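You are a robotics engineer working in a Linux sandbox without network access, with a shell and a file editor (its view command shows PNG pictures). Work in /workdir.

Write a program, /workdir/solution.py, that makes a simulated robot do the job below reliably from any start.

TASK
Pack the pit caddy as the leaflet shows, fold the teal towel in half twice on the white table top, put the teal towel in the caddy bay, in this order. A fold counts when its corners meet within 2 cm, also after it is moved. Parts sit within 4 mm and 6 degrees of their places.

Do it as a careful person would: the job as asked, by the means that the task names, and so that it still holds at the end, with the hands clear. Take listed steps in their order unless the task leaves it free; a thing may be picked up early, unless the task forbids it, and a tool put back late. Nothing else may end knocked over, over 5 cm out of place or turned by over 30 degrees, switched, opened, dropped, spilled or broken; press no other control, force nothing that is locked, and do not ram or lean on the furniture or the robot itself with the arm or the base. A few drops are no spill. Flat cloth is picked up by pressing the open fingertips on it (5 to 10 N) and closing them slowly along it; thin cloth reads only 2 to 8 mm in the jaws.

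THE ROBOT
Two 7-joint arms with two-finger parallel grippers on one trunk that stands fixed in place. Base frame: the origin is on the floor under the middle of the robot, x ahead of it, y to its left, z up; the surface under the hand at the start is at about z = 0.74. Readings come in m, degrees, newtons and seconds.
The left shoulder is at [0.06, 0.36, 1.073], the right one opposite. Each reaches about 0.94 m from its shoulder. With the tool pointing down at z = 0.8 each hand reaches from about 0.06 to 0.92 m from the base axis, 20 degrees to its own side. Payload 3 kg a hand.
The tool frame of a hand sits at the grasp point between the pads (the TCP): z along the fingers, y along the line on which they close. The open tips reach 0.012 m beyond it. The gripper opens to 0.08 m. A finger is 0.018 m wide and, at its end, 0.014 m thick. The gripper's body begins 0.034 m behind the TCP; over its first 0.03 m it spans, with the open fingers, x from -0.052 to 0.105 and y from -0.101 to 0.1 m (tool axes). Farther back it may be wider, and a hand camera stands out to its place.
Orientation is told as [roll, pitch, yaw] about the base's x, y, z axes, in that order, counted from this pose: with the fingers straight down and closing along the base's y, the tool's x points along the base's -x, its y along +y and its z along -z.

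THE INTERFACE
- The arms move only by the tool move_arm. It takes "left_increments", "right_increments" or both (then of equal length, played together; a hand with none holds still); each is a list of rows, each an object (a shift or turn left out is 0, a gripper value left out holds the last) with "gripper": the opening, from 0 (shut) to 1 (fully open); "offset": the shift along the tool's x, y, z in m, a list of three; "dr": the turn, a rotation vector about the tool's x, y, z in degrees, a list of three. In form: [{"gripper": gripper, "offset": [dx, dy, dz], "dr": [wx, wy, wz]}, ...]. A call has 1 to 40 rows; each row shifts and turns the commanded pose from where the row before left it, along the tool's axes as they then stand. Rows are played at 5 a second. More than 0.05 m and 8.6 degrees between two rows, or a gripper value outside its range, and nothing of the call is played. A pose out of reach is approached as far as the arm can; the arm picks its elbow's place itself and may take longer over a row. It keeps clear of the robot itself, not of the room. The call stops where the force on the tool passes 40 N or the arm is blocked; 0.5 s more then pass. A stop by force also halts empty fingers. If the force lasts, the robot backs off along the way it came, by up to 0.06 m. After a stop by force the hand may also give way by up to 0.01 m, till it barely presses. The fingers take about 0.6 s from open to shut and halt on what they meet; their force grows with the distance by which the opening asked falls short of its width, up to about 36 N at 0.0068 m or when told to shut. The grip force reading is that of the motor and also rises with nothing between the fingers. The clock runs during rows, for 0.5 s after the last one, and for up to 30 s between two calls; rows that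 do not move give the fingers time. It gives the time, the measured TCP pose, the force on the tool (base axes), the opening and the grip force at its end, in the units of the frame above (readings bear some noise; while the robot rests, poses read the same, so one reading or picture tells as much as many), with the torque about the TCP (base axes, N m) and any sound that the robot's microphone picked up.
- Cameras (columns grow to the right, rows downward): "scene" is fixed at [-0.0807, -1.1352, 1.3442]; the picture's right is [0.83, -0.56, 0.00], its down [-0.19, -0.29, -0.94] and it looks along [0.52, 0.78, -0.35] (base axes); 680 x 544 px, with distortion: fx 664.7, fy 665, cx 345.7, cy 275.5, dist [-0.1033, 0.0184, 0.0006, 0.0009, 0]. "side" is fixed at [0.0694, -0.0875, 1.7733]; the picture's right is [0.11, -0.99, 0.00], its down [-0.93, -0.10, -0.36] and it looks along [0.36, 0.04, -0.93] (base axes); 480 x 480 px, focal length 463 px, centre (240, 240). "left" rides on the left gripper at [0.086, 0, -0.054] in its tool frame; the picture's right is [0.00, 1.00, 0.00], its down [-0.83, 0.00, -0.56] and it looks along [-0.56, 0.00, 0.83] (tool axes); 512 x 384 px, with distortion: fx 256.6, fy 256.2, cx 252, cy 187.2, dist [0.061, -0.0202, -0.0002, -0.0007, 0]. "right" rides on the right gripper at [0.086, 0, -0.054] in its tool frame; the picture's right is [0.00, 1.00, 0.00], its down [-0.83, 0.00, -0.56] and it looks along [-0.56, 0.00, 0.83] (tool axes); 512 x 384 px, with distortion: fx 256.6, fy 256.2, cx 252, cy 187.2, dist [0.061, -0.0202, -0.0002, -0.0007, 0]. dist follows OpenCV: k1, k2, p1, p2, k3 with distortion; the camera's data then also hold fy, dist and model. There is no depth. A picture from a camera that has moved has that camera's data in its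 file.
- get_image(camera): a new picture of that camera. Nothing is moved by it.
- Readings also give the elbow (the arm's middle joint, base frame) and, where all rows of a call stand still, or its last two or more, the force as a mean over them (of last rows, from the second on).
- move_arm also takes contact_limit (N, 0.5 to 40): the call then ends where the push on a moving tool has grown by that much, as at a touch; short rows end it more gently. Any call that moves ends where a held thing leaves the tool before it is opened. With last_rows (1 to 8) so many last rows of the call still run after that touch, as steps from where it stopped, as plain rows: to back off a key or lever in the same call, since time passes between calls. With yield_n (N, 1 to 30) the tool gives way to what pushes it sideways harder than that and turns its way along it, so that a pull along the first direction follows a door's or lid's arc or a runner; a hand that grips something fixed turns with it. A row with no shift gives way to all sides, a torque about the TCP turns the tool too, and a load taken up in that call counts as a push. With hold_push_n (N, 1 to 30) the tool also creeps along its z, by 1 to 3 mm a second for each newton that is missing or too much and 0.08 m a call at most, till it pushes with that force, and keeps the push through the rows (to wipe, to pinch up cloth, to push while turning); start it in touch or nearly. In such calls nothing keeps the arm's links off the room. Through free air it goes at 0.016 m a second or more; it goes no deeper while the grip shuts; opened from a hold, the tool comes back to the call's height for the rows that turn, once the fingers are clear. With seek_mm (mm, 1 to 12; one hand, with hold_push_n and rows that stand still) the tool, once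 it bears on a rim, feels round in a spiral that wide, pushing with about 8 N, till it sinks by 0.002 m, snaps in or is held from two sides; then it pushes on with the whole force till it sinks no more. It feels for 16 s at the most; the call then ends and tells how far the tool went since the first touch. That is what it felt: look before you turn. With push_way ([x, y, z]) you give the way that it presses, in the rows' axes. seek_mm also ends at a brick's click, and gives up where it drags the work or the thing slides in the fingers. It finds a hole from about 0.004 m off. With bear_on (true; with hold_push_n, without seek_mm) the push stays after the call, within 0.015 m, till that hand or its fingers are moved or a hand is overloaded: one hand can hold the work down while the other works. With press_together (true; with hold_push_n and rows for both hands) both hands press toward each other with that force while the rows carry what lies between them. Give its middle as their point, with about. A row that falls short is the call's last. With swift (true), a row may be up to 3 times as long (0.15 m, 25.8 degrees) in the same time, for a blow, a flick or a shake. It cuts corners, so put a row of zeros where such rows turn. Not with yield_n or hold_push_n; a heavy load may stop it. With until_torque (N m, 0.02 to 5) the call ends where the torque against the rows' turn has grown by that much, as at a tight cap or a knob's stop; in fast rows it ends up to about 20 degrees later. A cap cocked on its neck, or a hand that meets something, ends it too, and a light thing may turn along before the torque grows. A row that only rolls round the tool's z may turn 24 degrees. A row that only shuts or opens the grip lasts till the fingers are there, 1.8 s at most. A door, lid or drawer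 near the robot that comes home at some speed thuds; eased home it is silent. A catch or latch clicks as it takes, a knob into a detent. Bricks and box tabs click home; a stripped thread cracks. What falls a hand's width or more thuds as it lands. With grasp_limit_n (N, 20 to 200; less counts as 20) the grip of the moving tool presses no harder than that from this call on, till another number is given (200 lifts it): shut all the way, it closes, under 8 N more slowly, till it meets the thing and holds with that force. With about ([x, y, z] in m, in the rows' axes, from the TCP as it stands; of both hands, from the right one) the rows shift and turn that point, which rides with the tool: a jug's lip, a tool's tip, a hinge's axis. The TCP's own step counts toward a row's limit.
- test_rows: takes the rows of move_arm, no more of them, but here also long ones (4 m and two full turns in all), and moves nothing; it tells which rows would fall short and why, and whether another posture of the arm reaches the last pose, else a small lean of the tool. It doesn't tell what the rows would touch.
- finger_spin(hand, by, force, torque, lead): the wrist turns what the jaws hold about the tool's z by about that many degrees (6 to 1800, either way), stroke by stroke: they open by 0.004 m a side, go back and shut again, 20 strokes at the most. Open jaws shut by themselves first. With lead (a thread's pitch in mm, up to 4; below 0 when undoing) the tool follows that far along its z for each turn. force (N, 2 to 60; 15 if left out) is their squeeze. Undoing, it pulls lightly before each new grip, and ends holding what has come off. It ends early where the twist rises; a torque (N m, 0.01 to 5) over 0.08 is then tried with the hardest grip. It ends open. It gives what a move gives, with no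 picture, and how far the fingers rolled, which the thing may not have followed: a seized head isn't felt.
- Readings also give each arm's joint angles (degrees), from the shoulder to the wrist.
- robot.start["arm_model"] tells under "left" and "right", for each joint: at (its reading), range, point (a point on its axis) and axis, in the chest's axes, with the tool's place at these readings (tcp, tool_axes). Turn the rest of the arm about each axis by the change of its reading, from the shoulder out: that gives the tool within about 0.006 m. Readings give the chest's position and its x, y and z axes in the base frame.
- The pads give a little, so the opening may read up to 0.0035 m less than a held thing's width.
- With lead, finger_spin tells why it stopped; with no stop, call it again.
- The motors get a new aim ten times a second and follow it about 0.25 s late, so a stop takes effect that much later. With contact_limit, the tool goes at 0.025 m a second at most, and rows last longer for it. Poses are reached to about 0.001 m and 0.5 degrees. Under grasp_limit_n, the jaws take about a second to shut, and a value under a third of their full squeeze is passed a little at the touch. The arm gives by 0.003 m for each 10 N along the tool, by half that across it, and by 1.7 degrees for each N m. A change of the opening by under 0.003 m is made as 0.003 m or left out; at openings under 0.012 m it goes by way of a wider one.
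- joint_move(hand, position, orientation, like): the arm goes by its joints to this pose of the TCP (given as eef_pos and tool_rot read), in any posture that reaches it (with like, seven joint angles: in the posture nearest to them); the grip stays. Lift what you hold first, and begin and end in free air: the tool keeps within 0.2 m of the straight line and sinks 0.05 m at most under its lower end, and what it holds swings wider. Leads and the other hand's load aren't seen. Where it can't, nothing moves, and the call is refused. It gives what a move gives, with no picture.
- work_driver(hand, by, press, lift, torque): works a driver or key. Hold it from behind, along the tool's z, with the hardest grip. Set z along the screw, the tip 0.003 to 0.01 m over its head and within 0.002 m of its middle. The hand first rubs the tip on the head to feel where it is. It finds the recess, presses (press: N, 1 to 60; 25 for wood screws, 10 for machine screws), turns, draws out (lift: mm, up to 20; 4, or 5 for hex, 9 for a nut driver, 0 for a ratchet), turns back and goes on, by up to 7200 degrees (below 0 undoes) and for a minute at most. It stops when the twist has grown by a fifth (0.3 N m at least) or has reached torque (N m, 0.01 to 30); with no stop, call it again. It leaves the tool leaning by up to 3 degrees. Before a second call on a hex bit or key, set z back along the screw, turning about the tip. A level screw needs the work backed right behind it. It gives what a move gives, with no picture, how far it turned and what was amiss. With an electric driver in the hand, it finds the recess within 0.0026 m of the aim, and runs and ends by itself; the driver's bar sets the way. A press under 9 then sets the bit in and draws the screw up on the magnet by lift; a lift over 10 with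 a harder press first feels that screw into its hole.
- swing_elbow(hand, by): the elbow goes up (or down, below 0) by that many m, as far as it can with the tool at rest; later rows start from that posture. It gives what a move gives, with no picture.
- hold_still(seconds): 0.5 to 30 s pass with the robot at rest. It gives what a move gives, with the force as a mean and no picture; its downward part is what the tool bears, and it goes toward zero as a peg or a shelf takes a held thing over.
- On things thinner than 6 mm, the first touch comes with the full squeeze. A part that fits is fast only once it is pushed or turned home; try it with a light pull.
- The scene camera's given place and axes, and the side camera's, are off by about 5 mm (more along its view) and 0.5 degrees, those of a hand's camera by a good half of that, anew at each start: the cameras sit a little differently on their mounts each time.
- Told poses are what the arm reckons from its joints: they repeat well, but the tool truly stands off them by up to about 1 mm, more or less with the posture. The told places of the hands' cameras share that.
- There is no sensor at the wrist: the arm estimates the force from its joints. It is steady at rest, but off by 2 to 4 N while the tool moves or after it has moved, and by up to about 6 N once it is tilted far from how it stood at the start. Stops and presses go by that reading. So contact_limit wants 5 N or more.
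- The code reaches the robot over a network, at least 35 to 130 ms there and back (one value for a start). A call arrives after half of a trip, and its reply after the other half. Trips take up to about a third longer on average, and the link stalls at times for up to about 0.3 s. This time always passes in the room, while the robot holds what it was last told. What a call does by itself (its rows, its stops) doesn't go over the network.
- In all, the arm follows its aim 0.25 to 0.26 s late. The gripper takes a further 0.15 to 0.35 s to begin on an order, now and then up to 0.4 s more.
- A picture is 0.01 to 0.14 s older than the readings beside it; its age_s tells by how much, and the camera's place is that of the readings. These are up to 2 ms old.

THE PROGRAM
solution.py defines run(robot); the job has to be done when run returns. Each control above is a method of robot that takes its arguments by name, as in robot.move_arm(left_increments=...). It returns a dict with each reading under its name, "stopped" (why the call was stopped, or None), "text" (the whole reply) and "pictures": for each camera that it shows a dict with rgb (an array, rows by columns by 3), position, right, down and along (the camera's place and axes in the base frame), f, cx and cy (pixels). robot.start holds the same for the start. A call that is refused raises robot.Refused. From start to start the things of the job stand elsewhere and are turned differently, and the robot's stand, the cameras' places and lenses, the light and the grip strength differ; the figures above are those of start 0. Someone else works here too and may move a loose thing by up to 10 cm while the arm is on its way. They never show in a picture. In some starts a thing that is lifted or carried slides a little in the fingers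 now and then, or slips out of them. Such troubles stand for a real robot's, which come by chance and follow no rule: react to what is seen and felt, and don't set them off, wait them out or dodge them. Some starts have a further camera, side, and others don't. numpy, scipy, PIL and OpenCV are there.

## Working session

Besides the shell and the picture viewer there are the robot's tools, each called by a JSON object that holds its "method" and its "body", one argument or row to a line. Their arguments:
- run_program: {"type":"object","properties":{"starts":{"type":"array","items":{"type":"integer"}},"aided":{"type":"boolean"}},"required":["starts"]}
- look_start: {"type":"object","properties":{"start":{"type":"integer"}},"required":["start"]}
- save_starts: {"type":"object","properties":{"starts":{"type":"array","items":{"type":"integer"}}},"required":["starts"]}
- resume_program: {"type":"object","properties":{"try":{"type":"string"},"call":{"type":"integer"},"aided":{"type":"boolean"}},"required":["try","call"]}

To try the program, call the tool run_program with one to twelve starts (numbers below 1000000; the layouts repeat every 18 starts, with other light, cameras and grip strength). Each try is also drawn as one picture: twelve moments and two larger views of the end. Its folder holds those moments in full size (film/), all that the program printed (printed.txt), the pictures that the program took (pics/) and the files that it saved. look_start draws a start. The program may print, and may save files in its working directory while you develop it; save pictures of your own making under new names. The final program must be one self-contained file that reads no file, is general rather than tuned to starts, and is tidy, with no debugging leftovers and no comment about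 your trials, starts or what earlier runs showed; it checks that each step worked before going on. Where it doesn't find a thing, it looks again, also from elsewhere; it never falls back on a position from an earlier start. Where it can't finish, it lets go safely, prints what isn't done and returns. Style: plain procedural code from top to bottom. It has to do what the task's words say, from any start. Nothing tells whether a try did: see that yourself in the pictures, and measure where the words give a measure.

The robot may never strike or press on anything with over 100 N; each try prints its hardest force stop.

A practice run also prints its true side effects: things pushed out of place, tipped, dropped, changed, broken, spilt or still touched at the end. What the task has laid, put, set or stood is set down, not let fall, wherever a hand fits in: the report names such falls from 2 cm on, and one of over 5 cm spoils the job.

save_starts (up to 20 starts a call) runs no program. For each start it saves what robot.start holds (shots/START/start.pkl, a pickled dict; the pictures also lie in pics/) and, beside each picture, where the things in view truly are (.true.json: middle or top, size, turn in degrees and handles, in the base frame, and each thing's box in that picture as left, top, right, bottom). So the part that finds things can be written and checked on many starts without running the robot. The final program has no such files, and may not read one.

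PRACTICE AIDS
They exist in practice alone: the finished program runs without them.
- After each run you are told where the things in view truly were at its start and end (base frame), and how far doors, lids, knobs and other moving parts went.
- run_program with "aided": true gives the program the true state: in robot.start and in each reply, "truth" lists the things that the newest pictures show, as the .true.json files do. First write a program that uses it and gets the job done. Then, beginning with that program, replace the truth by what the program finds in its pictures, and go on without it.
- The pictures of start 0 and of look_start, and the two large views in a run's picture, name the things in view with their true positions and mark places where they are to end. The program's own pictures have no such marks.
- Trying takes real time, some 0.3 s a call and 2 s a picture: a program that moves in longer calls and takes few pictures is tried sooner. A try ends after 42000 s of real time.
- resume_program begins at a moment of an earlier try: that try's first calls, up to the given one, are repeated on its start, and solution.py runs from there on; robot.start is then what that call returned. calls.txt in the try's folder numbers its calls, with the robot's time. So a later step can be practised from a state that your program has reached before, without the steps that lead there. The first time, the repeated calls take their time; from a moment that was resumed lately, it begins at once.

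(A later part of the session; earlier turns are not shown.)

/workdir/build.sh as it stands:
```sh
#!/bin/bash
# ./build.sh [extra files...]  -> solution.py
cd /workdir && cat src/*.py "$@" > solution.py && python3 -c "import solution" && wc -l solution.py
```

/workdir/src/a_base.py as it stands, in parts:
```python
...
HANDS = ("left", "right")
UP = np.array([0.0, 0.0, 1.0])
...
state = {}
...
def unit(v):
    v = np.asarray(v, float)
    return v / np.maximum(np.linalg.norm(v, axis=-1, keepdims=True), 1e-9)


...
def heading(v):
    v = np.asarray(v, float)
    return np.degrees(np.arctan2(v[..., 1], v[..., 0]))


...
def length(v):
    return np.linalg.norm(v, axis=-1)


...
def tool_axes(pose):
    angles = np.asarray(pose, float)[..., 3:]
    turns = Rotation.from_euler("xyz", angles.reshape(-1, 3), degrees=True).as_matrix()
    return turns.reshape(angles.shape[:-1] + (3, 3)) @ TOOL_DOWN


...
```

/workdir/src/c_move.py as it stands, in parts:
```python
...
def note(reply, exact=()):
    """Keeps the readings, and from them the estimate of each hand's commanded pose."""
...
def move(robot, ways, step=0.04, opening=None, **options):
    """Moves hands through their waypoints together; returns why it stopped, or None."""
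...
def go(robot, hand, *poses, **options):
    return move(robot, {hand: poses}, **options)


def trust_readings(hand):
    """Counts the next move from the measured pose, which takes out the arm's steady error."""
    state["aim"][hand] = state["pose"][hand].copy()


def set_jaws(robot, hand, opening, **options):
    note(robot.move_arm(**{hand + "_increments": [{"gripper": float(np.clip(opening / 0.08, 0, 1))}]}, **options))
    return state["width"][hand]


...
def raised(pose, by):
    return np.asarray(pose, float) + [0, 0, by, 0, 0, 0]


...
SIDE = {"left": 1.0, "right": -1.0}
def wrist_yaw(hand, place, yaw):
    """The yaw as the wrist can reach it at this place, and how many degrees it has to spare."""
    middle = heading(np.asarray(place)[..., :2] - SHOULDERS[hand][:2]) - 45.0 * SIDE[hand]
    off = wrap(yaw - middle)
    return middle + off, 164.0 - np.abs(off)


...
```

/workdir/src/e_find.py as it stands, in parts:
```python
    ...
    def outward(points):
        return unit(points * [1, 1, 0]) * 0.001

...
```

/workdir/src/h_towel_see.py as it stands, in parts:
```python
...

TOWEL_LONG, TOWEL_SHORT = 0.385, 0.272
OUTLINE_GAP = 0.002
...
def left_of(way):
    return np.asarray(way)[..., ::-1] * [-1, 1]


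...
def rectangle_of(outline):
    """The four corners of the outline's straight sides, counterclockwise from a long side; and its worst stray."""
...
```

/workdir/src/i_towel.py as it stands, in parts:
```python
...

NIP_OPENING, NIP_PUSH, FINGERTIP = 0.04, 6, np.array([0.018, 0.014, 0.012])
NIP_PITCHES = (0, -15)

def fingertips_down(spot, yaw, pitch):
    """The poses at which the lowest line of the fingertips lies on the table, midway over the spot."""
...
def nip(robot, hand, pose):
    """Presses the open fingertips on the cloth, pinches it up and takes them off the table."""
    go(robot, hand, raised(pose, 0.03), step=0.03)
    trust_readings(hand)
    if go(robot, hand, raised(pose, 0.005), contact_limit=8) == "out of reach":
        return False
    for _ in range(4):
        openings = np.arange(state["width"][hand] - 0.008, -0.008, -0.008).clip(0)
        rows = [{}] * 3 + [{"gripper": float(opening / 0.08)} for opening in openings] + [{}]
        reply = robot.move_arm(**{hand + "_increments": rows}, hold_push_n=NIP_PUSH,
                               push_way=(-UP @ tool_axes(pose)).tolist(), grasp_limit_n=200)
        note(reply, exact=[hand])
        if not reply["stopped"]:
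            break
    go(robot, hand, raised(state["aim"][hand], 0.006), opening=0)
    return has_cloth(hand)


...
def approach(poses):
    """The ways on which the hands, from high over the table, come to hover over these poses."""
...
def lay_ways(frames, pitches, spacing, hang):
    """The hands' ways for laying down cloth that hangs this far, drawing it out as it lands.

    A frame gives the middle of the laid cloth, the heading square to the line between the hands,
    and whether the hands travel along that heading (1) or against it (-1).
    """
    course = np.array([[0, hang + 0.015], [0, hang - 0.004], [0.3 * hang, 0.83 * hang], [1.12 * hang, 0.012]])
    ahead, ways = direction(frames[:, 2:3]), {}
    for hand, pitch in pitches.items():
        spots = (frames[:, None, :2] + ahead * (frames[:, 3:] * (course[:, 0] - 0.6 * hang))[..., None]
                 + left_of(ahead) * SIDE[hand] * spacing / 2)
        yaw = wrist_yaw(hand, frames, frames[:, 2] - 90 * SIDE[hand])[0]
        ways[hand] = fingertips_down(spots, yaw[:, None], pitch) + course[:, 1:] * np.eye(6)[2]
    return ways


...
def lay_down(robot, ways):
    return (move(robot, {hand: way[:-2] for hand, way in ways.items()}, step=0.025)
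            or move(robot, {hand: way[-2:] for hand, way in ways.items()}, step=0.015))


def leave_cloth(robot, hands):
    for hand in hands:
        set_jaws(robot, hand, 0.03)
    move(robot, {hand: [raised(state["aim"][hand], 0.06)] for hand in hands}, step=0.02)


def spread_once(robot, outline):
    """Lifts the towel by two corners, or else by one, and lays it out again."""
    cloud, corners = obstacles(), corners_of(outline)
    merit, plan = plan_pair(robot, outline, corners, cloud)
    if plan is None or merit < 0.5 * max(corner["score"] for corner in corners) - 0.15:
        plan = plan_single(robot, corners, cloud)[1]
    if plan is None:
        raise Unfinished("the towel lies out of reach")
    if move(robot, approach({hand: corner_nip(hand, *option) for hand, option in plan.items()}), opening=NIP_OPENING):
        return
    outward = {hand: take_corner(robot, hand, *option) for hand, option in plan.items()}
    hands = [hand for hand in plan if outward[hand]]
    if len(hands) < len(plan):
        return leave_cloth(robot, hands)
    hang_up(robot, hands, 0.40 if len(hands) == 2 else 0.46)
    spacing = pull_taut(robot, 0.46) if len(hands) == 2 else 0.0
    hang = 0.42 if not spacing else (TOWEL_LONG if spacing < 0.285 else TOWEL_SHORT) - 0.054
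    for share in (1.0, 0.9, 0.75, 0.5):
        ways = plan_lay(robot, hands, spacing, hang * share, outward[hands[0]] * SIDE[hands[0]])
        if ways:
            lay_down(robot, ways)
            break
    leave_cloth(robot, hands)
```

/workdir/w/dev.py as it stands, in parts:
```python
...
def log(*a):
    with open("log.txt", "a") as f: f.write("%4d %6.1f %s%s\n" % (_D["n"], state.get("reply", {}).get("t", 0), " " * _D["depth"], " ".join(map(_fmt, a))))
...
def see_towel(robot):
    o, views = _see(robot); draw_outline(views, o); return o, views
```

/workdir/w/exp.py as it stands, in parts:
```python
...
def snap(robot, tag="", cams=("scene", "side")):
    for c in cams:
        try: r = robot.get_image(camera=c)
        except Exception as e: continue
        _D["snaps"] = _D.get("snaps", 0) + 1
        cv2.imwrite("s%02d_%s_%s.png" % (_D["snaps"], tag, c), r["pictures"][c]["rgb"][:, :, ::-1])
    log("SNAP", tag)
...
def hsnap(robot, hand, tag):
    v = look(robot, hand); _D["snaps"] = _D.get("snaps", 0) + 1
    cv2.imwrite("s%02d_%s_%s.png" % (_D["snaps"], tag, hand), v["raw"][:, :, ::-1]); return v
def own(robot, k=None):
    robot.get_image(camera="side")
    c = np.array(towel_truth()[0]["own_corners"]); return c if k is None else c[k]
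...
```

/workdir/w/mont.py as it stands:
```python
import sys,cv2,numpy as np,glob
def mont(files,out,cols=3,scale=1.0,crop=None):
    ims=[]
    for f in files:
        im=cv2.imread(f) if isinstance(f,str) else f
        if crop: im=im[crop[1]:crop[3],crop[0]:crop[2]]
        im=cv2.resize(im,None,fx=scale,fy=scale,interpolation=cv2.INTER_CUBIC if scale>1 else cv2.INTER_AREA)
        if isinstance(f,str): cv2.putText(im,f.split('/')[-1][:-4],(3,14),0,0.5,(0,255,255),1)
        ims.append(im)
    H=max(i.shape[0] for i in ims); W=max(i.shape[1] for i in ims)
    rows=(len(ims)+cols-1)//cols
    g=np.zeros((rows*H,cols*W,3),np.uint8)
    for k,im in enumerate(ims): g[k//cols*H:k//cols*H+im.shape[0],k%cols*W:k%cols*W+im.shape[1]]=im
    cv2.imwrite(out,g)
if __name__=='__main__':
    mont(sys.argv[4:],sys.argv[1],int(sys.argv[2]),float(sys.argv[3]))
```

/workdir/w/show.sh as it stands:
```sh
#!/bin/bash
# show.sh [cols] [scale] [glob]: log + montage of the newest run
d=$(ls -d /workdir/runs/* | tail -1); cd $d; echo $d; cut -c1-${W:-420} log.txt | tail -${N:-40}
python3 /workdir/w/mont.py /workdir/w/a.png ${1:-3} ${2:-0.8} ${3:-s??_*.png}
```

```bash
cd /workdir
python3 - <<'E'
import re
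p='src/i_towel.py'; s=open(p).read()
s=s.replace('''NIP_OPENING, NIP_PUSH, FINGERTIP = 0.04, 6, np.array([0.018, 0.014, 0.012])
NIP_PITCHES = (0, -15)''','''NIP_OPENING, NIP_PUSH, FINGERTIP = 0.05, 6, np.array([0.018, 0.014, 0.012])
NIP_PITCHES = (-15, 12)''')
s=s.replace('''np.arange(state["width"][hand] - 0.008, -0.008, -0.008).clip(0)''','''np.arange(state["width"][hand] - 0.005, -0.005, -0.005).clip(0)''')
s=s.replace('''def leave_cloth(robot, hands):
    for hand in hands:
        set_jaws(robot, hand, 0.03)
    move(robot, {hand: [raised(state["aim"][hand], 0.06)] for hand in hands}, step=0.02)
''','''def smooth_out(robot, hand, outward):
    """Undoes a pinch on the table: the inner finger stays put while the outer one draws the corner out."""
    go(robot, hand, raised(state["aim"][hand], -0.009))
    stride = NIP_OPENING / 6
    rows = [{"gripper": float(k * stride / 0.08), "offset": [0, float(outward * stride / 2), 0]} for k in range(1, 7)]
    note(robot.move_arm(**{hand + "_increments": [{}] * 3 + rows}, hold_push_n=5,
                        push_way=(-UP @ tool_axes(state["aim"][hand])).tolist()), exact=[hand])


def leave_cloth(robot, hands):
    for hand in hands:
        if state["width"][hand] < 0.03:
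            set_jaws(robot, hand, 0.03)
    move(robot, {hand: [raised(state["aim"][hand], 0.06)] for hand in hands}, step=0.02)
''')
s=s.replace('''        if ways:
            lay_down(robot, ways)
            break
    leave_cloth(robot, hands)
''','''        if ways:
            if not lay_down(robot, ways):
                for hand in hands:
                    smooth_out(robot, hand, outward[hand])
            break
    leave_cloth(robot, hands)


def lies_flat(outline):
    corners, stray = rectangle_of(outline)
    sides = length(np.roll(corners, -1, axis=0) - corners)
    return stray < 0.012 and np.abs(sides - [TOWEL_LONG, TOWEL_SHORT] * 2).max() < 0.015
''')
open(p,'w').write(s)
E
cat > w/e1.py <<'E'
CKPT = 0
def experiment(robot):
    for k in range(4):
        outline, views = see_towel(robot)
        c, stray = rectangle_of(outline)
        log("RECT", length(np.roll(c, -1, axis=0) - c), stray)
        if lies_flat(outline) or k == 3: break
        spread_once(robot, outline)
E
./build.sh w/dev.py w/exp.py w/e1.py
```

```text
1919 solution.py
```

{"method": "resume_program", "body": {
  "try": "025_start0",
  "call": 360,
  "aided": true
}}

```text
start 0: the program ran to its end; ended at 743 s after 121 calls; force stops 0; side effects: none; picture: runs/033_start0/film.png
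truly, at the start (base frame, m): white dish wheel middle [0.401, -0.104, 0.752], turned -163.0 degrees; white dish wheel middle [0.381, -0.009, 0.752], turned -73.0 degrees; white dish wheel middle [0.522, -0.069, 0.752], turned 60.0 degrees; white dish wheel middle [0.614, -0.023, 0.752], turned -75.0 degrees; red oil bottle middle [0.305, -0.12, 0.784], turned 99.0 degrees; yellow oil bottle middle [0.663, 0.083, 0.784], turned 179.0 degrees; green oil bottle middle [0.4, -0.232, 0.784], turned -148.0 degrees; purple oil bottle middle [0.53, -0.155, 0.784], turned -168.0 degrees; short race pack middle [0.52, -0.224, 0.788], turned -136.0 degrees; short race pack middle [0.629, -0.112, 0.788], turned -123.0 degrees; teal towel middle [0.697, -0.257, 0.759], its own corners [[0.663, -0.213, 0.744], [0.61, -0.301, 0.741], [0.785, -0.3, 0.741], [0.756, -0.135, 0.741]], 24% lying open; white table top top [0.6, -0.25, 0.74], turned -90.0 degrees; caddy bay top [0.408, 0.18, 0.744], turned -90.0 degrees; leaflet middle [0.795, 0.13, 0.873], turned -88.0 degrees; pit caddy middle [0.46, 0.18, 0.799], turned -90.0 degrees; yellow club t-shirt middle [0.475, -0.608, 0.776], its own corners (two of the hem, then the upper outer ends) [[0.396, -0.607, 0.742], [0.468, -0.597, 0.742], [0.522, -0.7, 0.741], [0.42, -0.525, 0.741]], the middle of its top edge [0.556, -0.62, 0.745], 19% lying open
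truly, at the end (base frame, m): white dish wheel middle [0.554, 0.269, 0.831], turned 177.0 degrees; white dish wheel middle [0.554, 0.268, 0.756], turned -114.0 degrees; white dish wheel middle [0.553, 0.269, 0.806], turned -73.0 degrees; white dish wheel middle [0.554, 0.268, 0.781], turned 116.0 degrees; red oil bottle middle [0.528, 0.209, 0.788], turned 39.0 degrees; yellow oil bottle middle [0.58, 0.209, 0.788], turned 119.0 degrees; green oil bottle middle [0.528, 0.079, 0.788], turned -116.0 degrees; purple oil bottle middle [0.58, 0.079, 0.788], turned 163.0 degrees; short race pack middle [0.554, 0.122, 0.792], turned 90.0 degrees; short race pack middle [0.554, 0.165, 0.792], turned -90.0 degrees; teal towel middle [0.47, -0.204, 0.742], its own corners [[0.638, -0.373, 0.741], [0.368, -0.421, 0.741], [0.305, -0.038, 0.741], [0.543, -0.004, 0.741]], 96% lying open; white table top top [0.6, -0.25, 0.74], turned -90.0 degrees; caddy bay top [0.408, 0.18, 0.744], turned -90.0 degrees; yellow club t-shirt middle [0.475, -0.608, 0.776], its own corners (two of the hem, then the upper outer ends) [[0.396, -0.607, 0.742], [0.468, -0.597, 0.742], [0.522, -0.7, 0.741], [0.42, -0.525, 0.741]], the middle of its top edge [0.556, -0.62, 0.745], 19% lying open; pit caddy middle [0.46, 0.18, 0.799], turned -90.0 degrees; leaflet middle [0.795, 0.13, 0.873], turned -88.0 degrees
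```

```bash
cd /workdir && N=70 W=260 w/show.sh 4 0.9
```

```text
/workdir/runs/033_start0
  15  539.3  set_jaws  left 0.05 -> 0.0493 
  20  542.7   move None [] [l, [ 0.6303 -0.0925  0.7589], [ 0.9 -1.1  0.1], 0.0493]
  21  544.3   move None [] [l, [ 0.6317 -0.0932  0.7563], [ 0.  -0.1  6.8], 0.0026, [ 0.04 -0.02  0.  ], [  0.1  12.1 166.7]]
  22  549.1  nip  left [   0.6306   -0.093     0.7536    0.       12.     -193.3919] -> True 
  22  549.1 take_corner -> -1 
  26  551.3   move None [] [r, [ 0.3931 -0.2794  0.7577], [-2.3 -1.8  0.5], 0.0496]
  27  552.9   move None [] [r, [ 0.3935 -0.279   0.7553], [-2.3 -0.2 13.8], 0.0026, [ 0.28 -0.25  0.04], [-0.4 11.5 40.1]]
  28  563.1  nip  right [ 0.3933 -0.279   0.7536  0.     12.     40.1131] -> True 
  28  563.1 take_corner -> 1 
  31  570.3 hang_up  [left, right] 0.4 -> None 
  32  570.3  STOP stopped in row 5 (right hand): touch; the commanded pose now lies on the row's line, as far along as the tool got [] [l, [ 0.4995 -0.0521  1.1398], [-0.6 -3.6 -1.4], 0.0026] [r, [ 0.5017 -0.3858  1.1388], [-1.5  2.3  0.3], 0.0026]
  33  572.8 pull_taut  0.46 -> 0.3231 
  34  572.8  in_reach -> True 
  34  572.8 plan_lay -> {left:arr(7, 6),right:arr(7, 6)} 
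  38  583.0 move None [] [l, [ 0.3513 -0.2633  0.7565], [1.9 0.3 2.3], 0.0499, [0.2  0.06 0.15], [  0.2 -14.8 -40.1]]
  40  586.2 move None [] [r, [ 0.5999 -0.4715  0.7552], [1.1 1.5 4.7], 0.0499, [ 0.16  0.17 -0.13], [ -0.1  12.  140.1]]
  44  597.5 SWING {hand:left,by:0.2} [0.2189, 0.2709, 1.344] [0.1211, -0.381, 1.393]
  45  598.4 SWING {hand:right,by:0.2} [0.2189, 0.2709, 1.344] [0.1211, -0.381, 1.393]
  47  599.4 TRUE [ 0.755 -0.303  0.741  0.57  -0.51   0.741  0.347 -0.289  0.741  0.45  -0.055  0.741] [0.278 0.314 0.256 0.393 0.408 0.471]
  47  599.4 RECT [0.3612 0.2759 0.3982 0.2505] 0.02483
  48  599.4  in_reach -> True 
  48  599.4 plan_pair -> [2.652, {left:[{tip:[ 0.4486 -0.0544],inward:[ 0.112  -0.9937],angle:91.43,score:0.6632,index:515}, -128.6, 140.9, -15],right:[{tip:[ 0.7521 -0.3005],inward:[-0.9975 -0.0704],angle:89.13,score:0.997,index:321}, -131.4, 140.9, 12]}] 
  53  607.8   move None [] [l, [ 0.4362 -0.0978  0.7586], [-0.7 -1.8 -0.8], 0.0496]
  54  609.4   move None [] [l, [ 0.4373 -0.0982  0.7568], [-0.4  0.3  9.6], 0.0035, [0.17 0.05 0.07], [ -0.1 -15.4 -38.5]]
  55  619.1  nip  left [  0.4365  -0.098    0.7539   0.     -15.     -38.5722] -> True 
  55  619.1 take_corner -> 1 
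  59  621.4   move None [] [r, [ 0.7187 -0.3285  0.7581], [-1.2  0.2  0.7], 0.0499]
  60  623.0   move None [] [r, [ 0.7196 -0.3284  0.7551], [ 0.  -2.5  6.5], 0.0022, [0.15 0.3  0.06], [ -0.3  11.9 138.2]]
  61  629.0  nip  right [  0.7186  -0.3286   0.7536   0.      12.     138.6006] -> True 
  61  629.0 take_corner -> -1 
  64  636.3 hang_up  [left, right] 0.4 -> None 
  65  636.3  STOP stopped in row 4 (left hand): touch; the commanded pose now lies on the row's line, as far along as the tool got [] [l, [ 0.5007 -0.0294  1.1411], [ 0.5 -5.4  0. ], 0.0026] [r, [ 0.5021 -0.4088  1.1404], [-2.1  2.3 -0.1], 0.0022]
  66  638.5 pull_taut  0.46 -> 0.37 
  67  638.5  in_reach -> True 
  67  638.5 plan_lay -> {left:arr(7, 6),right:arr(7, 6)} 
  71  647.8 move None [] [l, [ 0.5688 -0.054   0.7573], [-1.8 -3.1  4.6], 0.0499, [0.03 0.01 0.13], [ -0.5 -15.3 -49.8]]
  73  651.0 move None [] [r, [ 0.807  -0.3354  0.756 ], [-3.2 -1.8  3.1], 0.0506, [ 0.03 -0.11  0.09], [  0.5  11.9 130.2]]
  77  661.8 SWING {hand:left,by:0.2} [0.233, 0.2819, 1.339] [0.136, -0.239, 1.367]
  78  662.7 SWING {hand:right,by:0.2} [0.233, 0.2819, 1.339] [0.1228, -0.3229, 1.391]
  80  664.1 TRUE [ 0.768 -0.374  0.743  0.637 -0.493  0.741  0.38  -0.201  0.741  0.527 -0.066  0.743] [0.177 0.389 0.2   0.391 0.425 0.441]
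  80  664.1 RECT [0.3874 0.2259 0.393  0.2306] 0.008866
  81  664.1  in_reach -> True 
  81  664.1 plan_pair -> [3.144, {left:[{tip:[ 0.3814 -0.1993],inward:[ 0.9972 -0.0743],angle:95.08,score:0.9042,index:0}, 40.74, 131.3, -15],right:[{tip:[ 0.6366 -0.4897],inward:[0.0868 0.9962],angle:90.34,score:0.9995,index:192}, 41.3, 131.3, -15]}] 
  83  671.1 SWING {hand:right,by:0.1} [0.2389, 0.2119, 1.303] [0.2729, -0.4641, 1.297]
  87  674.3   move None [] [l, [ 0.4253 -0.1848  0.758 ], [ 0.3 -1.6  0.1], 0.0496]
  88  675.9   move None [] [l, [ 0.426  -0.1846  0.7565], [ 0.6 -0.2  7. ], 0.0032, [0.17 0.02 0.11], [  0.1 -15.2 -49.7]]
  89  685.4  nip  left [  0.425   -0.1849   0.7539   0.     -15.     -49.2593] -> True 
  89  685.4 take_corner -> -1 
  92  686.9  SWING {hand:right,by:0.1} [0.2668, 0.1691, 1.238] [0.286, -0.4731, 1.28]
  94  688.9   SWING {hand:right,by:0.1} [0.2668, 0.1691, 1.238] [0.303, -0.4818, 1.253]
  95  689.9   move None [] [r, [ 0.6531 -0.4469  0.7587], [-0.9  0.8  1.9], 0.0499]
  96  691.6   SWING {hand:right,by:0.1} [0.2668, 0.1691, 1.238] [0.3129, -0.4822, 1.24]
  97  692.7   move None [] [r, [ 0.6549 -0.447   0.7558], [-0.8  0.1  5.4], 0.0029, [ 0.01 -0.11  0.02], [ -0.1 -15.  133.2]]
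  99  703.1   SWING {hand:right,by:0.1} [0.2668, 0.1691, 1.238] [0.315, -0.4739, 1.242]
  99  704.1  nip  right [  0.6535  -0.4469   0.7539   0.     -15.     133.224 ] -> True 
  99  704.1 take_corner -> 1 
 101  705.3  SWING {hand:right,by:0.1} [0.262, 0.181, 1.257] [0.3052, -0.4679, 1.26]
 103  708.4  SWING {hand:right,by:0.1} [0.218, 0.2349, 1.33] [0.253, -0.4291, 1.327]
 104  712.8 hang_up  [left, right] 0.4 -> None 
 105  712.8  STOP stopped in row 4 (left hand): touch; the commanded pose now lies on the row's line, as far along as the tool got [] [l, [ 0.4992 -0.0389  1.1397], [ 1.2 -3.8 -2.3], 0.0026] [r, [ 0.5007 -0.4004  1.1398], [-0.8  5.3  0.7], 0.0029]
 106  715.0 pull_taut  0.46 -> 0.3512 
 107  715.0  in_reach -> True 
 107  715.0 plan_lay -> {left:arr(7, 6),right:arr(7, 6)} 
 111  724.3 move None [] [l, [ 0.3543 -0.0403  0.7564], [ 4.4 -2.1  4.1], 0.0502, [0.15 0.   0.11], [  0.5  12.5 -79.9]]
 113  727.6 SWING {hand:right,by:0.1} [0.2672, 0.2271, 1.287] [0.2271, -0.476, 1.328]
 114  728.6 move None [] [r, [ 0.416  -0.407   0.7558], [2.5 0.1 4.7], 0.0502, [ 0.36  0.27 -0.06], [-0.2 12.5 99.8]]
 118  739.8 SWING {hand:left,by:0.2} [0.2331, 0.285, 1.34] [0.154, -0.1851, 1.332]
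 119  740.8 SWING {hand:right,by:0.2} [0.2331, 0.285, 1.34] [0.1259, -0.3061, 1.388]
 121  742.2 TRUE [ 0.638 -0.373  0.741  0.368 -0.421  0.741  0.305 -0.038  0.741  0.543 -0.004  0.741] [0.274 0.388 0.24  0.381 0.472 0.452]
 121  742.2 RECT [0.3882 0.2732 0.3884 0.2553] 0.0108
```

View /workdir/w/a.png

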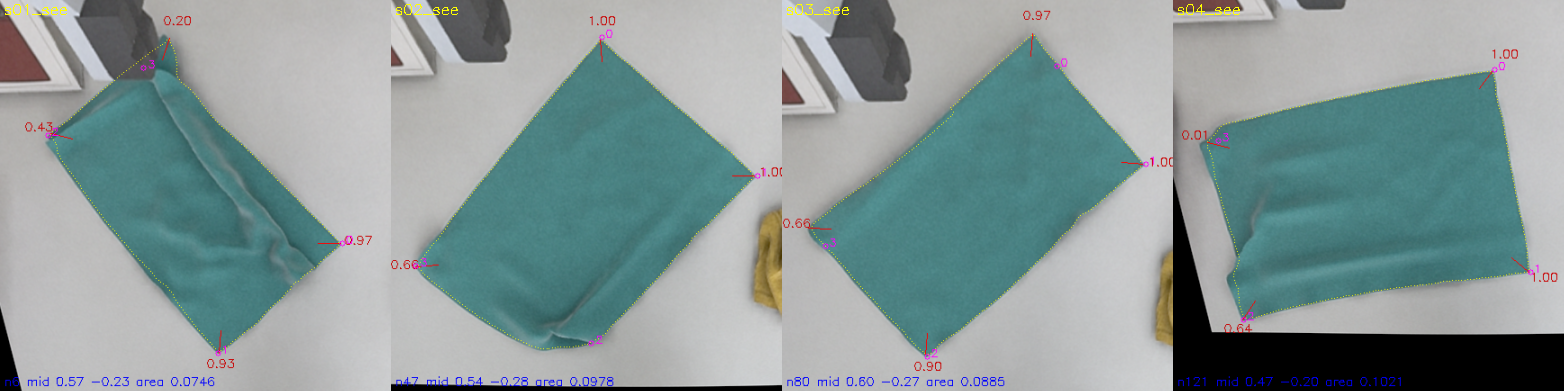

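```bash
cd /workdir && python3 - <<'E'
p='src/i_towel.py'; s=open(p).read()
s=s.replace('''[0.3 * hang, 0.83 * hang], [1.12 * hang, 0.012]])''','''[0.3 * hang, 0.83 * hang], [hang + 0.01, 0.05],
                       [hang - 0.015, 0.010], [hang + 0.04, 0.009]])''')
s=s.replace('''    return (move(robot, {hand: way[:-2] for hand, way in ways.items()}, step=0.025)
            or move(robot, {hand: way[-2:] for hand, way in ways.items()}, step=0.015))''','''    return (move(robot, {hand: way[:-4] for hand, way in ways.items()}, step=0.025)
            or move(robot, {hand: way[-4:-2] for hand, way in ways.items()}, step=0.015)
            or move(robot, {hand: way[-2:] for hand, way in ways.items()}, step=0.008))''')
s=s.replace("raised(state[\"aim\"][hand], -0.009)","raised(state[\"aim\"][hand], -0.004)")
open(p,'w').write(s)
p='src/h_towel_see.py'; s=open(p).read()
s=s.replace("0.385, 0.272","0.389, 0.275")
open(p,'w').write(s)
E
cat > w/e1.py <<'E'
CKPT = 0
def flaps(robot, tag):
    c = own(robot)
    for h in HANDS:
        loc = (c - state["pose"][h][:3]) @ tool_axes(state["pose"][h])
        log("FLAP", tag, h, loc[length(loc).argmin()])
_ld = lay_down
def lay_down(robot, ways):
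    flaps(robot, "hang")
    for h in HANDS: hsnap(robot, h, "hang")
    r = _ld(robot, ways)
    flaps(robot, "laid")
    for h in HANDS: hsnap(robot, h, "laid")
    return r
def experiment(robot):
    for k in range(3):
        outline, views = see_towel(robot)
        c, stray = rectangle_of(outline)
        log("RECT", length(np.roll(c, -1, axis=0) - c), stray)
        if k == 2: break
        spread_once(robot, outline)
E
./build.sh w/dev.py w/exp.py w/e1.py
```

```text
1934 solution.py
```

{"method": "resume_program", "body": {
  "try": "033_start0",
  "call": 481,
  "aided": true
}}

```text
start 0: the program ran to its end; ended at 894 s after 93 calls; force stops 0; side effects: none; picture: runs/034_start0/film.png
truly, at the start (base frame, m): white dish wheel middle [0.401, -0.104, 0.752], turned -163.0 degrees; white dish wheel middle [0.381, -0.009, 0.752], turned -73.0 degrees; white dish wheel middle [0.522, -0.069, 0.752], turned 60.0 degrees; white dish wheel middle [0.614, -0.023, 0.752], turned -75.0 degrees; red oil bottle middle [0.305, -0.12, 0.784], turned 99.0 degrees; yellow oil bottle middle [0.663, 0.083, 0.784], turned 179.0 degrees; green oil bottle middle [0.4, -0.232, 0.784], turned -148.0 degrees; purple oil bottle middle [0.53, -0.155, 0.784], turned -168.0 degrees; short race pack middle [0.52, -0.224, 0.788], turned -136.0 degrees; short race pack middle [0.629, -0.112, 0.788], turned -123.0 degrees; teal towel middle [0.697, -0.257, 0.759], its own corners [[0.663, -0.213, 0.744], [0.61, -0.301, 0.741], [0.785, -0.3, 0.741], [0.756, -0.135, 0.741]], 24% lying open; white table top top [0.6, -0.25, 0.74], turned -90.0 degrees; caddy bay top [0.408, 0.18, 0.744], turned -90.0 degrees; leaflet middle [0.795, 0.13, 0.873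], turned -88.0 degrees; pit caddy middle [0.46, 0.18, 0.799], turned -90.0 degrees; yellow club t-shirt middle [0.475, -0.608, 0.776], its own corners (two of the hem, then the upper outer ends) [[0.396, -0.607, 0.742], [0.468, -0.597, 0.742], [0.522, -0.7, 0.741], [0.42, -0.525, 0.741]], the middle of its top edge [0.556, -0.62, 0.745], 19% lying open
truly, at the end (base frame, m): white dish wheel middle [0.554, 0.269, 0.831], turned 177.0 degrees; white dish wheel middle [0.554, 0.268, 0.756], turned -114.0 degrees; white dish wheel middle [0.553, 0.269, 0.806], turned -73.0 degrees; white dish wheel middle [0.554, 0.268, 0.781], turned 116.0 degrees; red oil bottle middle [0.528, 0.209, 0.788], turned 39.0 degrees; yellow oil bottle middle [0.58, 0.209, 0.788], turned 119.0 degrees; green oil bottle middle [0.528, 0.079, 0.788], turned -116.0 degrees; purple oil bottle middle [0.58, 0.079, 0.788], turned 163.0 degrees; short race pack middle [0.554, 0.122, 0.792], turned 90.0 degrees; short race pack middle [0.554, 0.165, 0.792], turned -90.0 degrees; teal towel middle [0.518, -0.335, 0.745], its own corners [[0.668, -0.442, 0.743], [0.74, -0.335, 0.744], [0.394, -0.157, 0.741], [0.334, -0.314, 0.758]], 66% lying open; white table top top [0.6, -0.25, 0.74], turned -90.0 degrees; caddy bay top [0.408, 0.18, 0.744], turned -90.0 degrees; yellow club t-shirt middle [0.475, -0.608, 0.776], its own corners (two of the hem, then the upper outer ends) [[0.396, -0.607, 0.742], [0.468, -0.597, 0.742], [0.522, -0.7, 0.741], [0.42, -0.525, 0.741]], the middle of its top edge [0.556, -0.62, 0.745], 19% lying open; pit caddy middle [0.46, 0.18, 0.799], turned -90.0 degrees; leaflet middle [0.795, 0.13, 0.873], turned -88.0 degrees
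```

```bash
cd /workdir && grep -v SWING runs/034_start0/log.txt | cut -c1-230 | grep -v "move None" ; N=0 w/show.sh 4 0.75
```

```text
   6  746.9 TRUE [ 0.638 -0.373  0.741  0.368 -0.421  0.741  0.305 -0.038  0.741  0.543 -0.004  0.741] [0.274 0.388 0.24  0.381 0.472 0.452]
   6  746.9 RECT [0.3879 0.2732 0.3889 0.2551] 0.01087
   7  746.9  in_reach -> True 
   7  746.9 plan_pair -> [1.432, {left:[{tip:[ 0.3044 -0.0374],inward:[ 0.8494 -0.5277],angle:85.68,score:0.6146,index:648}, 9.542, 99.54, 12],right:[{tip:[ 0.3685 -0.4189],inward:[0.6126 0.7904],angle:90.32,score:0.9996,index:190
  14  764.3  nip  left [  0.3495  -0.0341   0.7536   0.      12.     -81.6726] -> True 
  14  764.3 take_corner -> -1 
  20  774.3  nip  right [  0.3704  -0.376    0.7539   0.     -15.     187.2204] -> True 
  20  774.3 take_corner -> 1 
  23  781.1 hang_up  [left, right] 0.4 -> None 
  24  781.1  STOP stopped in row 3 (left hand): touch; the commanded pose now lies on the row's line, as far along as the tool got [] [l, [ 0.4992 -0.0507  1.1391], [ 0.5 -7.2 -2.2], 0.0022] [r, [ 0.5007 -0.3887  1.1407], [ 0.5  5
  25  783.0 pull_taut  0.46 -> 0.3292 
  26  783.0  in_reach -> True 
  26  783.0 plan_lay -> {left:arr(9, 6),right:arr(9, 6)} 
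  27  783.0 FLAP hang left [-0.0066 -0.0129  0.0426]
  27  783.0 FLAP hang right [-0.0021  0.027   0.0343]
  33  796.1 FLAP laid left [-0.0096 -0.0227  0.0149]
  33  796.1 FLAP laid right [0.0119 0.0241 0.0242]
  46  813.7 TRUE [ 0.804 -0.293  0.741  0.671 -0.517  0.741  0.368 -0.387  0.744  0.45  -0.157  0.741] [0.261 0.33  0.244 0.379 0.446 0.422]
  46  813.7 RECT [0.3542 0.2677 0.3978 0.2557] 0.01511
  47  813.7  in_reach -> True 
  47  813.7 plan_pair -> [0.4285, {left:[{tip:[ 0.4343 -0.1548],inward:[ 0.7204 -0.6936],angle:133.5,score:0.0005316,index:498}, 1.087, 159.7, -15],right:[{tip:[ 0.8015 -0.2904],inward:[-0.9537 -0.3008],angle:91.64,score:0.9895,in
  55  832.8  nip  left [  0.4774  -0.171    0.7539   0.     -15.     -88.9133] -> True 
  55  832.8 take_corner -> -1 
  61  847.7  nip  right [  0.7664  -0.3064   0.7536   0.      12.     152.508 ] -> True 
  61  847.7 take_corner -> -1 
  66  856.8 hang_up  [left, right] 0.4 -> None 
  67  856.8  STOP stopped in row 4 (left hand): touch; the commanded pose now lies on the row's line, as far along as the tool got [] [l, [ 0.5    -0.0514  1.1394], [ 0.9 -6.2 -1.8], 0.0022] [r, [ 0.5002 -0.3852  1.1403], [-0.6  4
  68  859.0 pull_taut  0.46 -> 0.3236 
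  69  859.0  in_reach -> True 
  69  859.0 plan_lay -> {left:arr(9, 6),right:arr(9, 6)} 
  70  859.0 FLAP hang left [0.0273 0.012  0.0247]
  70  859.0 FLAP hang right [ 0.0008 -0.0011  0.0443]
  78  874.1 FLAP laid left [ 0.034  -0.0042  0.0083]
  78  874.1 FLAP laid right [-0.0078  0.0037  0.0198]
  93  894.1 TRUE [ 0.668 -0.442  0.743  0.74  -0.335  0.744  0.394 -0.157  0.741  0.334 -0.314  0.758] [0.129 0.389 0.169 0.358 0.395 0.407]
  93  894.1 RECT [0.3802 0.1561 0.3842 0.2116] 0.0148
/workdir/runs/034_start0
```

View /workdir/w/a.png

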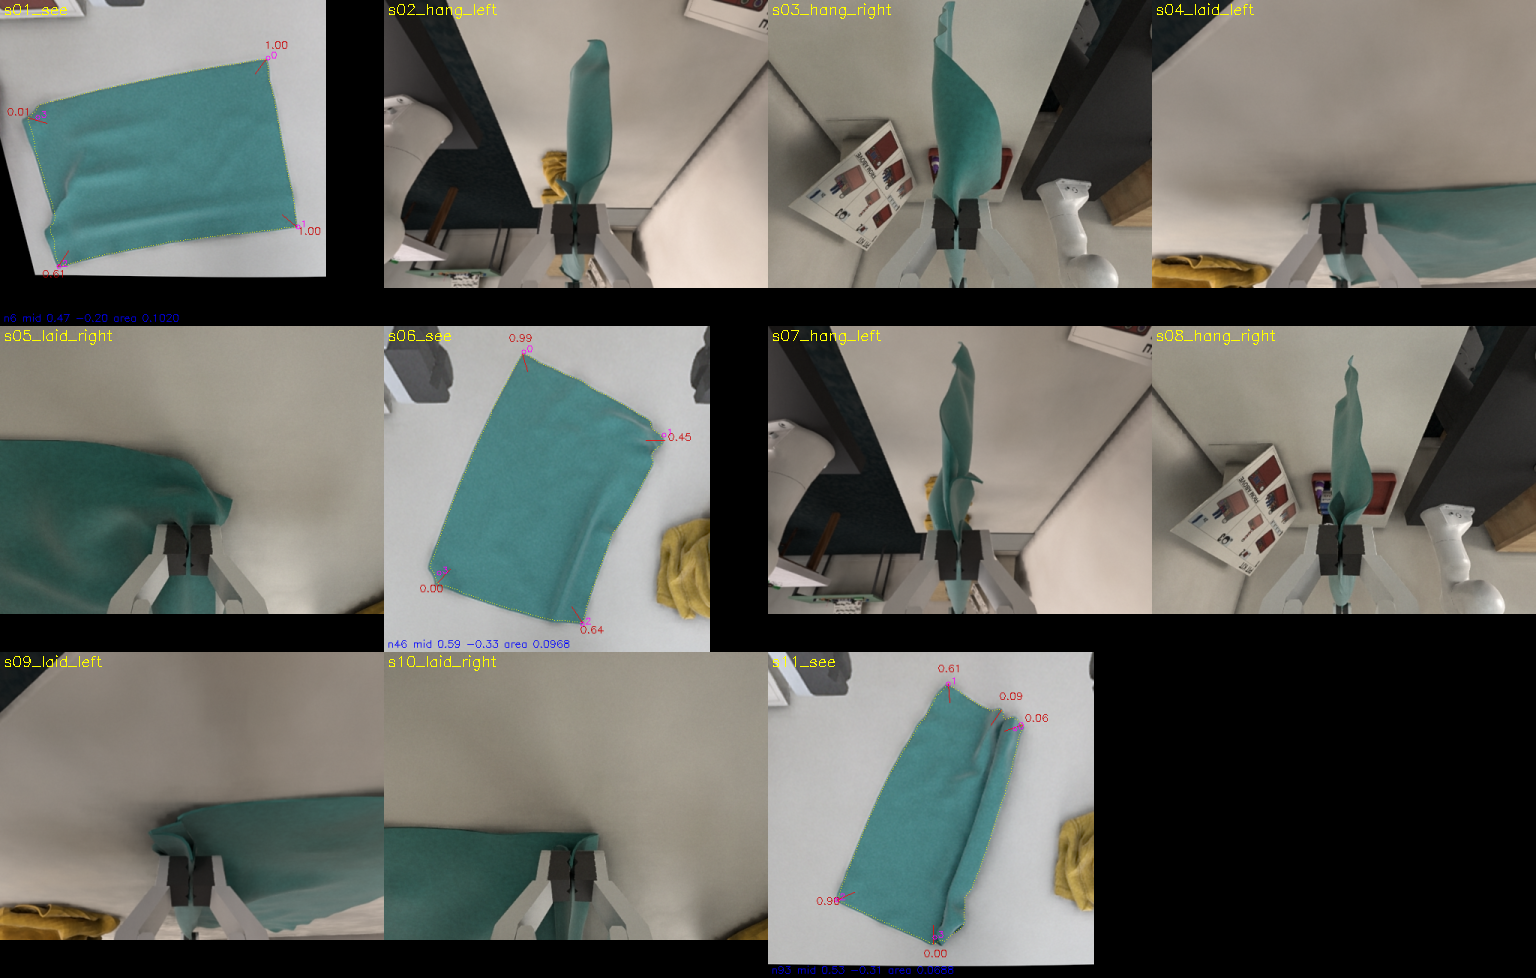

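```bash
cd /workdir
cat > w/e1.py <<'E'
CKPT = 0
def press_drag(robot, spots, way, push=4, step=0.008, pitch=-15):
    across = heading(spots["left"] - spots["right"]) - 90
    poses = {h: fingertips_down(spots[h], wrist_yaw(h, spots[h], across - 90 * SIDE[h])[0], pitch) for h in spots}
    move(robot, approach(poses), opening=0)
    move(robot, {h: [raised(p, 0.03)] for h, p in poses.items()})
    for h in poses: trust_readings(h)
    move(robot, {h: [raised(p, 0.005)] for h, p in poses.items()})
    n = int(length(way) / step)
    rows = {h + "_increments": [{}] * 5 + [{"offset": (np.r_[way, 0] / n @ tool_axes(p)).tolist()}] * n for h, p in poses.items()}
    note(robot.move_arm(**rows, hold_push_n=push, push_way=(-UP @ tool_axes(poses["left"])).tolist()), exact=HANDS)
    snap(robot, "drag", ("side",))
    move(robot, {h: [raised(state["aim"][h], 0.05)] for h in poses})
def experiment(robot):
    c = own(robot)[:, :2]; e = unit(c[2] - c[1]); n = -left_of(e)
    log(e, n)
    press_drag(robot, {"left": c[2] - 0.025 * e - 0.025 * n, "right": c[1] + 0.025 * e - 0.025 * n}, unit(n + [-0.3, 0]) * 0.15)
    see_towel(robot)
E
./build.sh w/dev.py w/exp.py w/e1.py
```

```text
1931 solution.py
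```

{"method": "resume_program", "body": {
  "try": "034_start0",
  "call": 574,
  "aided": true
}}

```text
start 0: the program ran to its end; ended at 924 s after 15 calls; force stops 0; side effects: none; picture: runs/035_start0/film.png
truly, at the start (base frame, m): white dish wheel middle [0.401, -0.104, 0.752], turned -163.0 degrees; white dish wheel middle [0.381, -0.009, 0.752], turned -73.0 degrees; white dish wheel middle [0.522, -0.069, 0.752], turned 60.0 degrees; white dish wheel middle [0.614, -0.023, 0.752], turned -75.0 degrees; red oil bottle middle [0.305, -0.12, 0.784], turned 99.0 degrees; yellow oil bottle middle [0.663, 0.083, 0.784], turned 179.0 degrees; green oil bottle middle [0.4, -0.232, 0.784], turned -148.0 degrees; purple oil bottle middle [0.53, -0.155, 0.784], turned -168.0 degrees; short race pack middle [0.52, -0.224, 0.788], turned -136.0 degrees; short race pack middle [0.629, -0.112, 0.788], turned -123.0 degrees; teal towel middle [0.697, -0.257, 0.759], its own corners [[0.663, -0.213, 0.744], [0.61, -0.301, 0.741], [0.785, -0.3, 0.741], [0.756, -0.135, 0.741]], 24% lying open; white table top top [0.6, -0.25, 0.74], turned -90.0 degrees; caddy bay top [0.408, 0.18, 0.744], turned -90.0 degrees; leaflet middle [0.795, 0.13, 0.873], turned -88.0 degrees; pit caddy middle [0.46, 0.18, 0.799], turned -90.0 degrees; yellow club t-shirt middle [0.475, -0.608, 0.776], its own corners (two of the hem, then the upper outer ends) [[0.396, -0.607, 0.742], [0.468, -0.597, 0.742], [0.522, -0.7, 0.741], [0.42, -0.525, 0.741]], the middle of its top edge [0.556, -0.62, 0.745], 19% lying open
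truly, at the end (base frame, m): white dish wheel middle [0.554, 0.269, 0.831], turned 177.0 degrees; white dish wheel middle [0.554, 0.268, 0.756], turned -114.0 degrees; white dish wheel middle [0.553, 0.269, 0.806], turned -73.0 degrees; white dish wheel middle [0.554, 0.268, 0.781], turned 116.0 degrees; red oil bottle middle [0.528, 0.209, 0.788], turned 39.0 degrees; yellow oil bottle middle [0.58, 0.209, 0.788], turned 119.0 degrees; green oil bottle middle [0.528, 0.079, 0.788], turned -116.0 degrees; purple oil bottle middle [0.58, 0.079, 0.788], turned 163.0 degrees; short race pack middle [0.554, 0.122, 0.792], turned 90.0 degrees; short race pack middle [0.554, 0.165, 0.792], turned -90.0 degrees; teal towel middle [0.54, -0.202, 0.745], its own corners [[0.683, -0.332, 0.744], [0.764, -0.183, 0.744], [0.422, -0.01, 0.741], [0.362, -0.166, 0.759]], 71% lying open; white table top top [0.6, -0.25, 0.74], turned -90.0 degrees; caddy bay top [0.408, 0.18, 0.744], turned -90.0 degrees; yellow club t-shirt middle [0.475, -0.608, 0.776], its own corners (two of the hem, then the upper outer ends) [[0.396, -0.607, 0.742], [0.468, -0.597, 0.742], [0.522, -0.7, 0.741], [0.42, -0.525, 0.741]], the middle of its top edge [0.556, -0.62, 0.745], 19% lying open; pit caddy middle [0.46, 0.18, 0.799], turned -90.0 degrees; leaflet middle [0.795, 0.13, 0.873], turned -88.0 degrees
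```

```bash
cd /workdir && grep -v SWING runs/035_start0/log.txt | cut -c1-300 ; N=0 w/show.sh 4 1.2
```

```text
   1  894.3 [-0.8892  0.4575] [0.4575 0.8892]
   7  906.6 move None [] [l, [ 0.4362 -0.0468  0.7565], [ 0.7 -4.5  4.9], 0, [ 0.34 -0.03  0.14], [ -0.2 -15.3 -27.2]] [r, [ 0.7272 -0.1953  0.756 ], [ 0.  -3.3  5.8], 0, [ 0.01 -0.21 -0.03], [  0.  -14.9 153.1]]
   8  911.9 SNAP drag
  15  923.3 TRUE [ 0.683 -0.332  0.744  0.764 -0.183  0.744  0.422 -0.01   0.741  0.362 -0.166  0.759] [0.17  0.383 0.168 0.362 0.415 0.403]
/workdir/runs/035_start0
```

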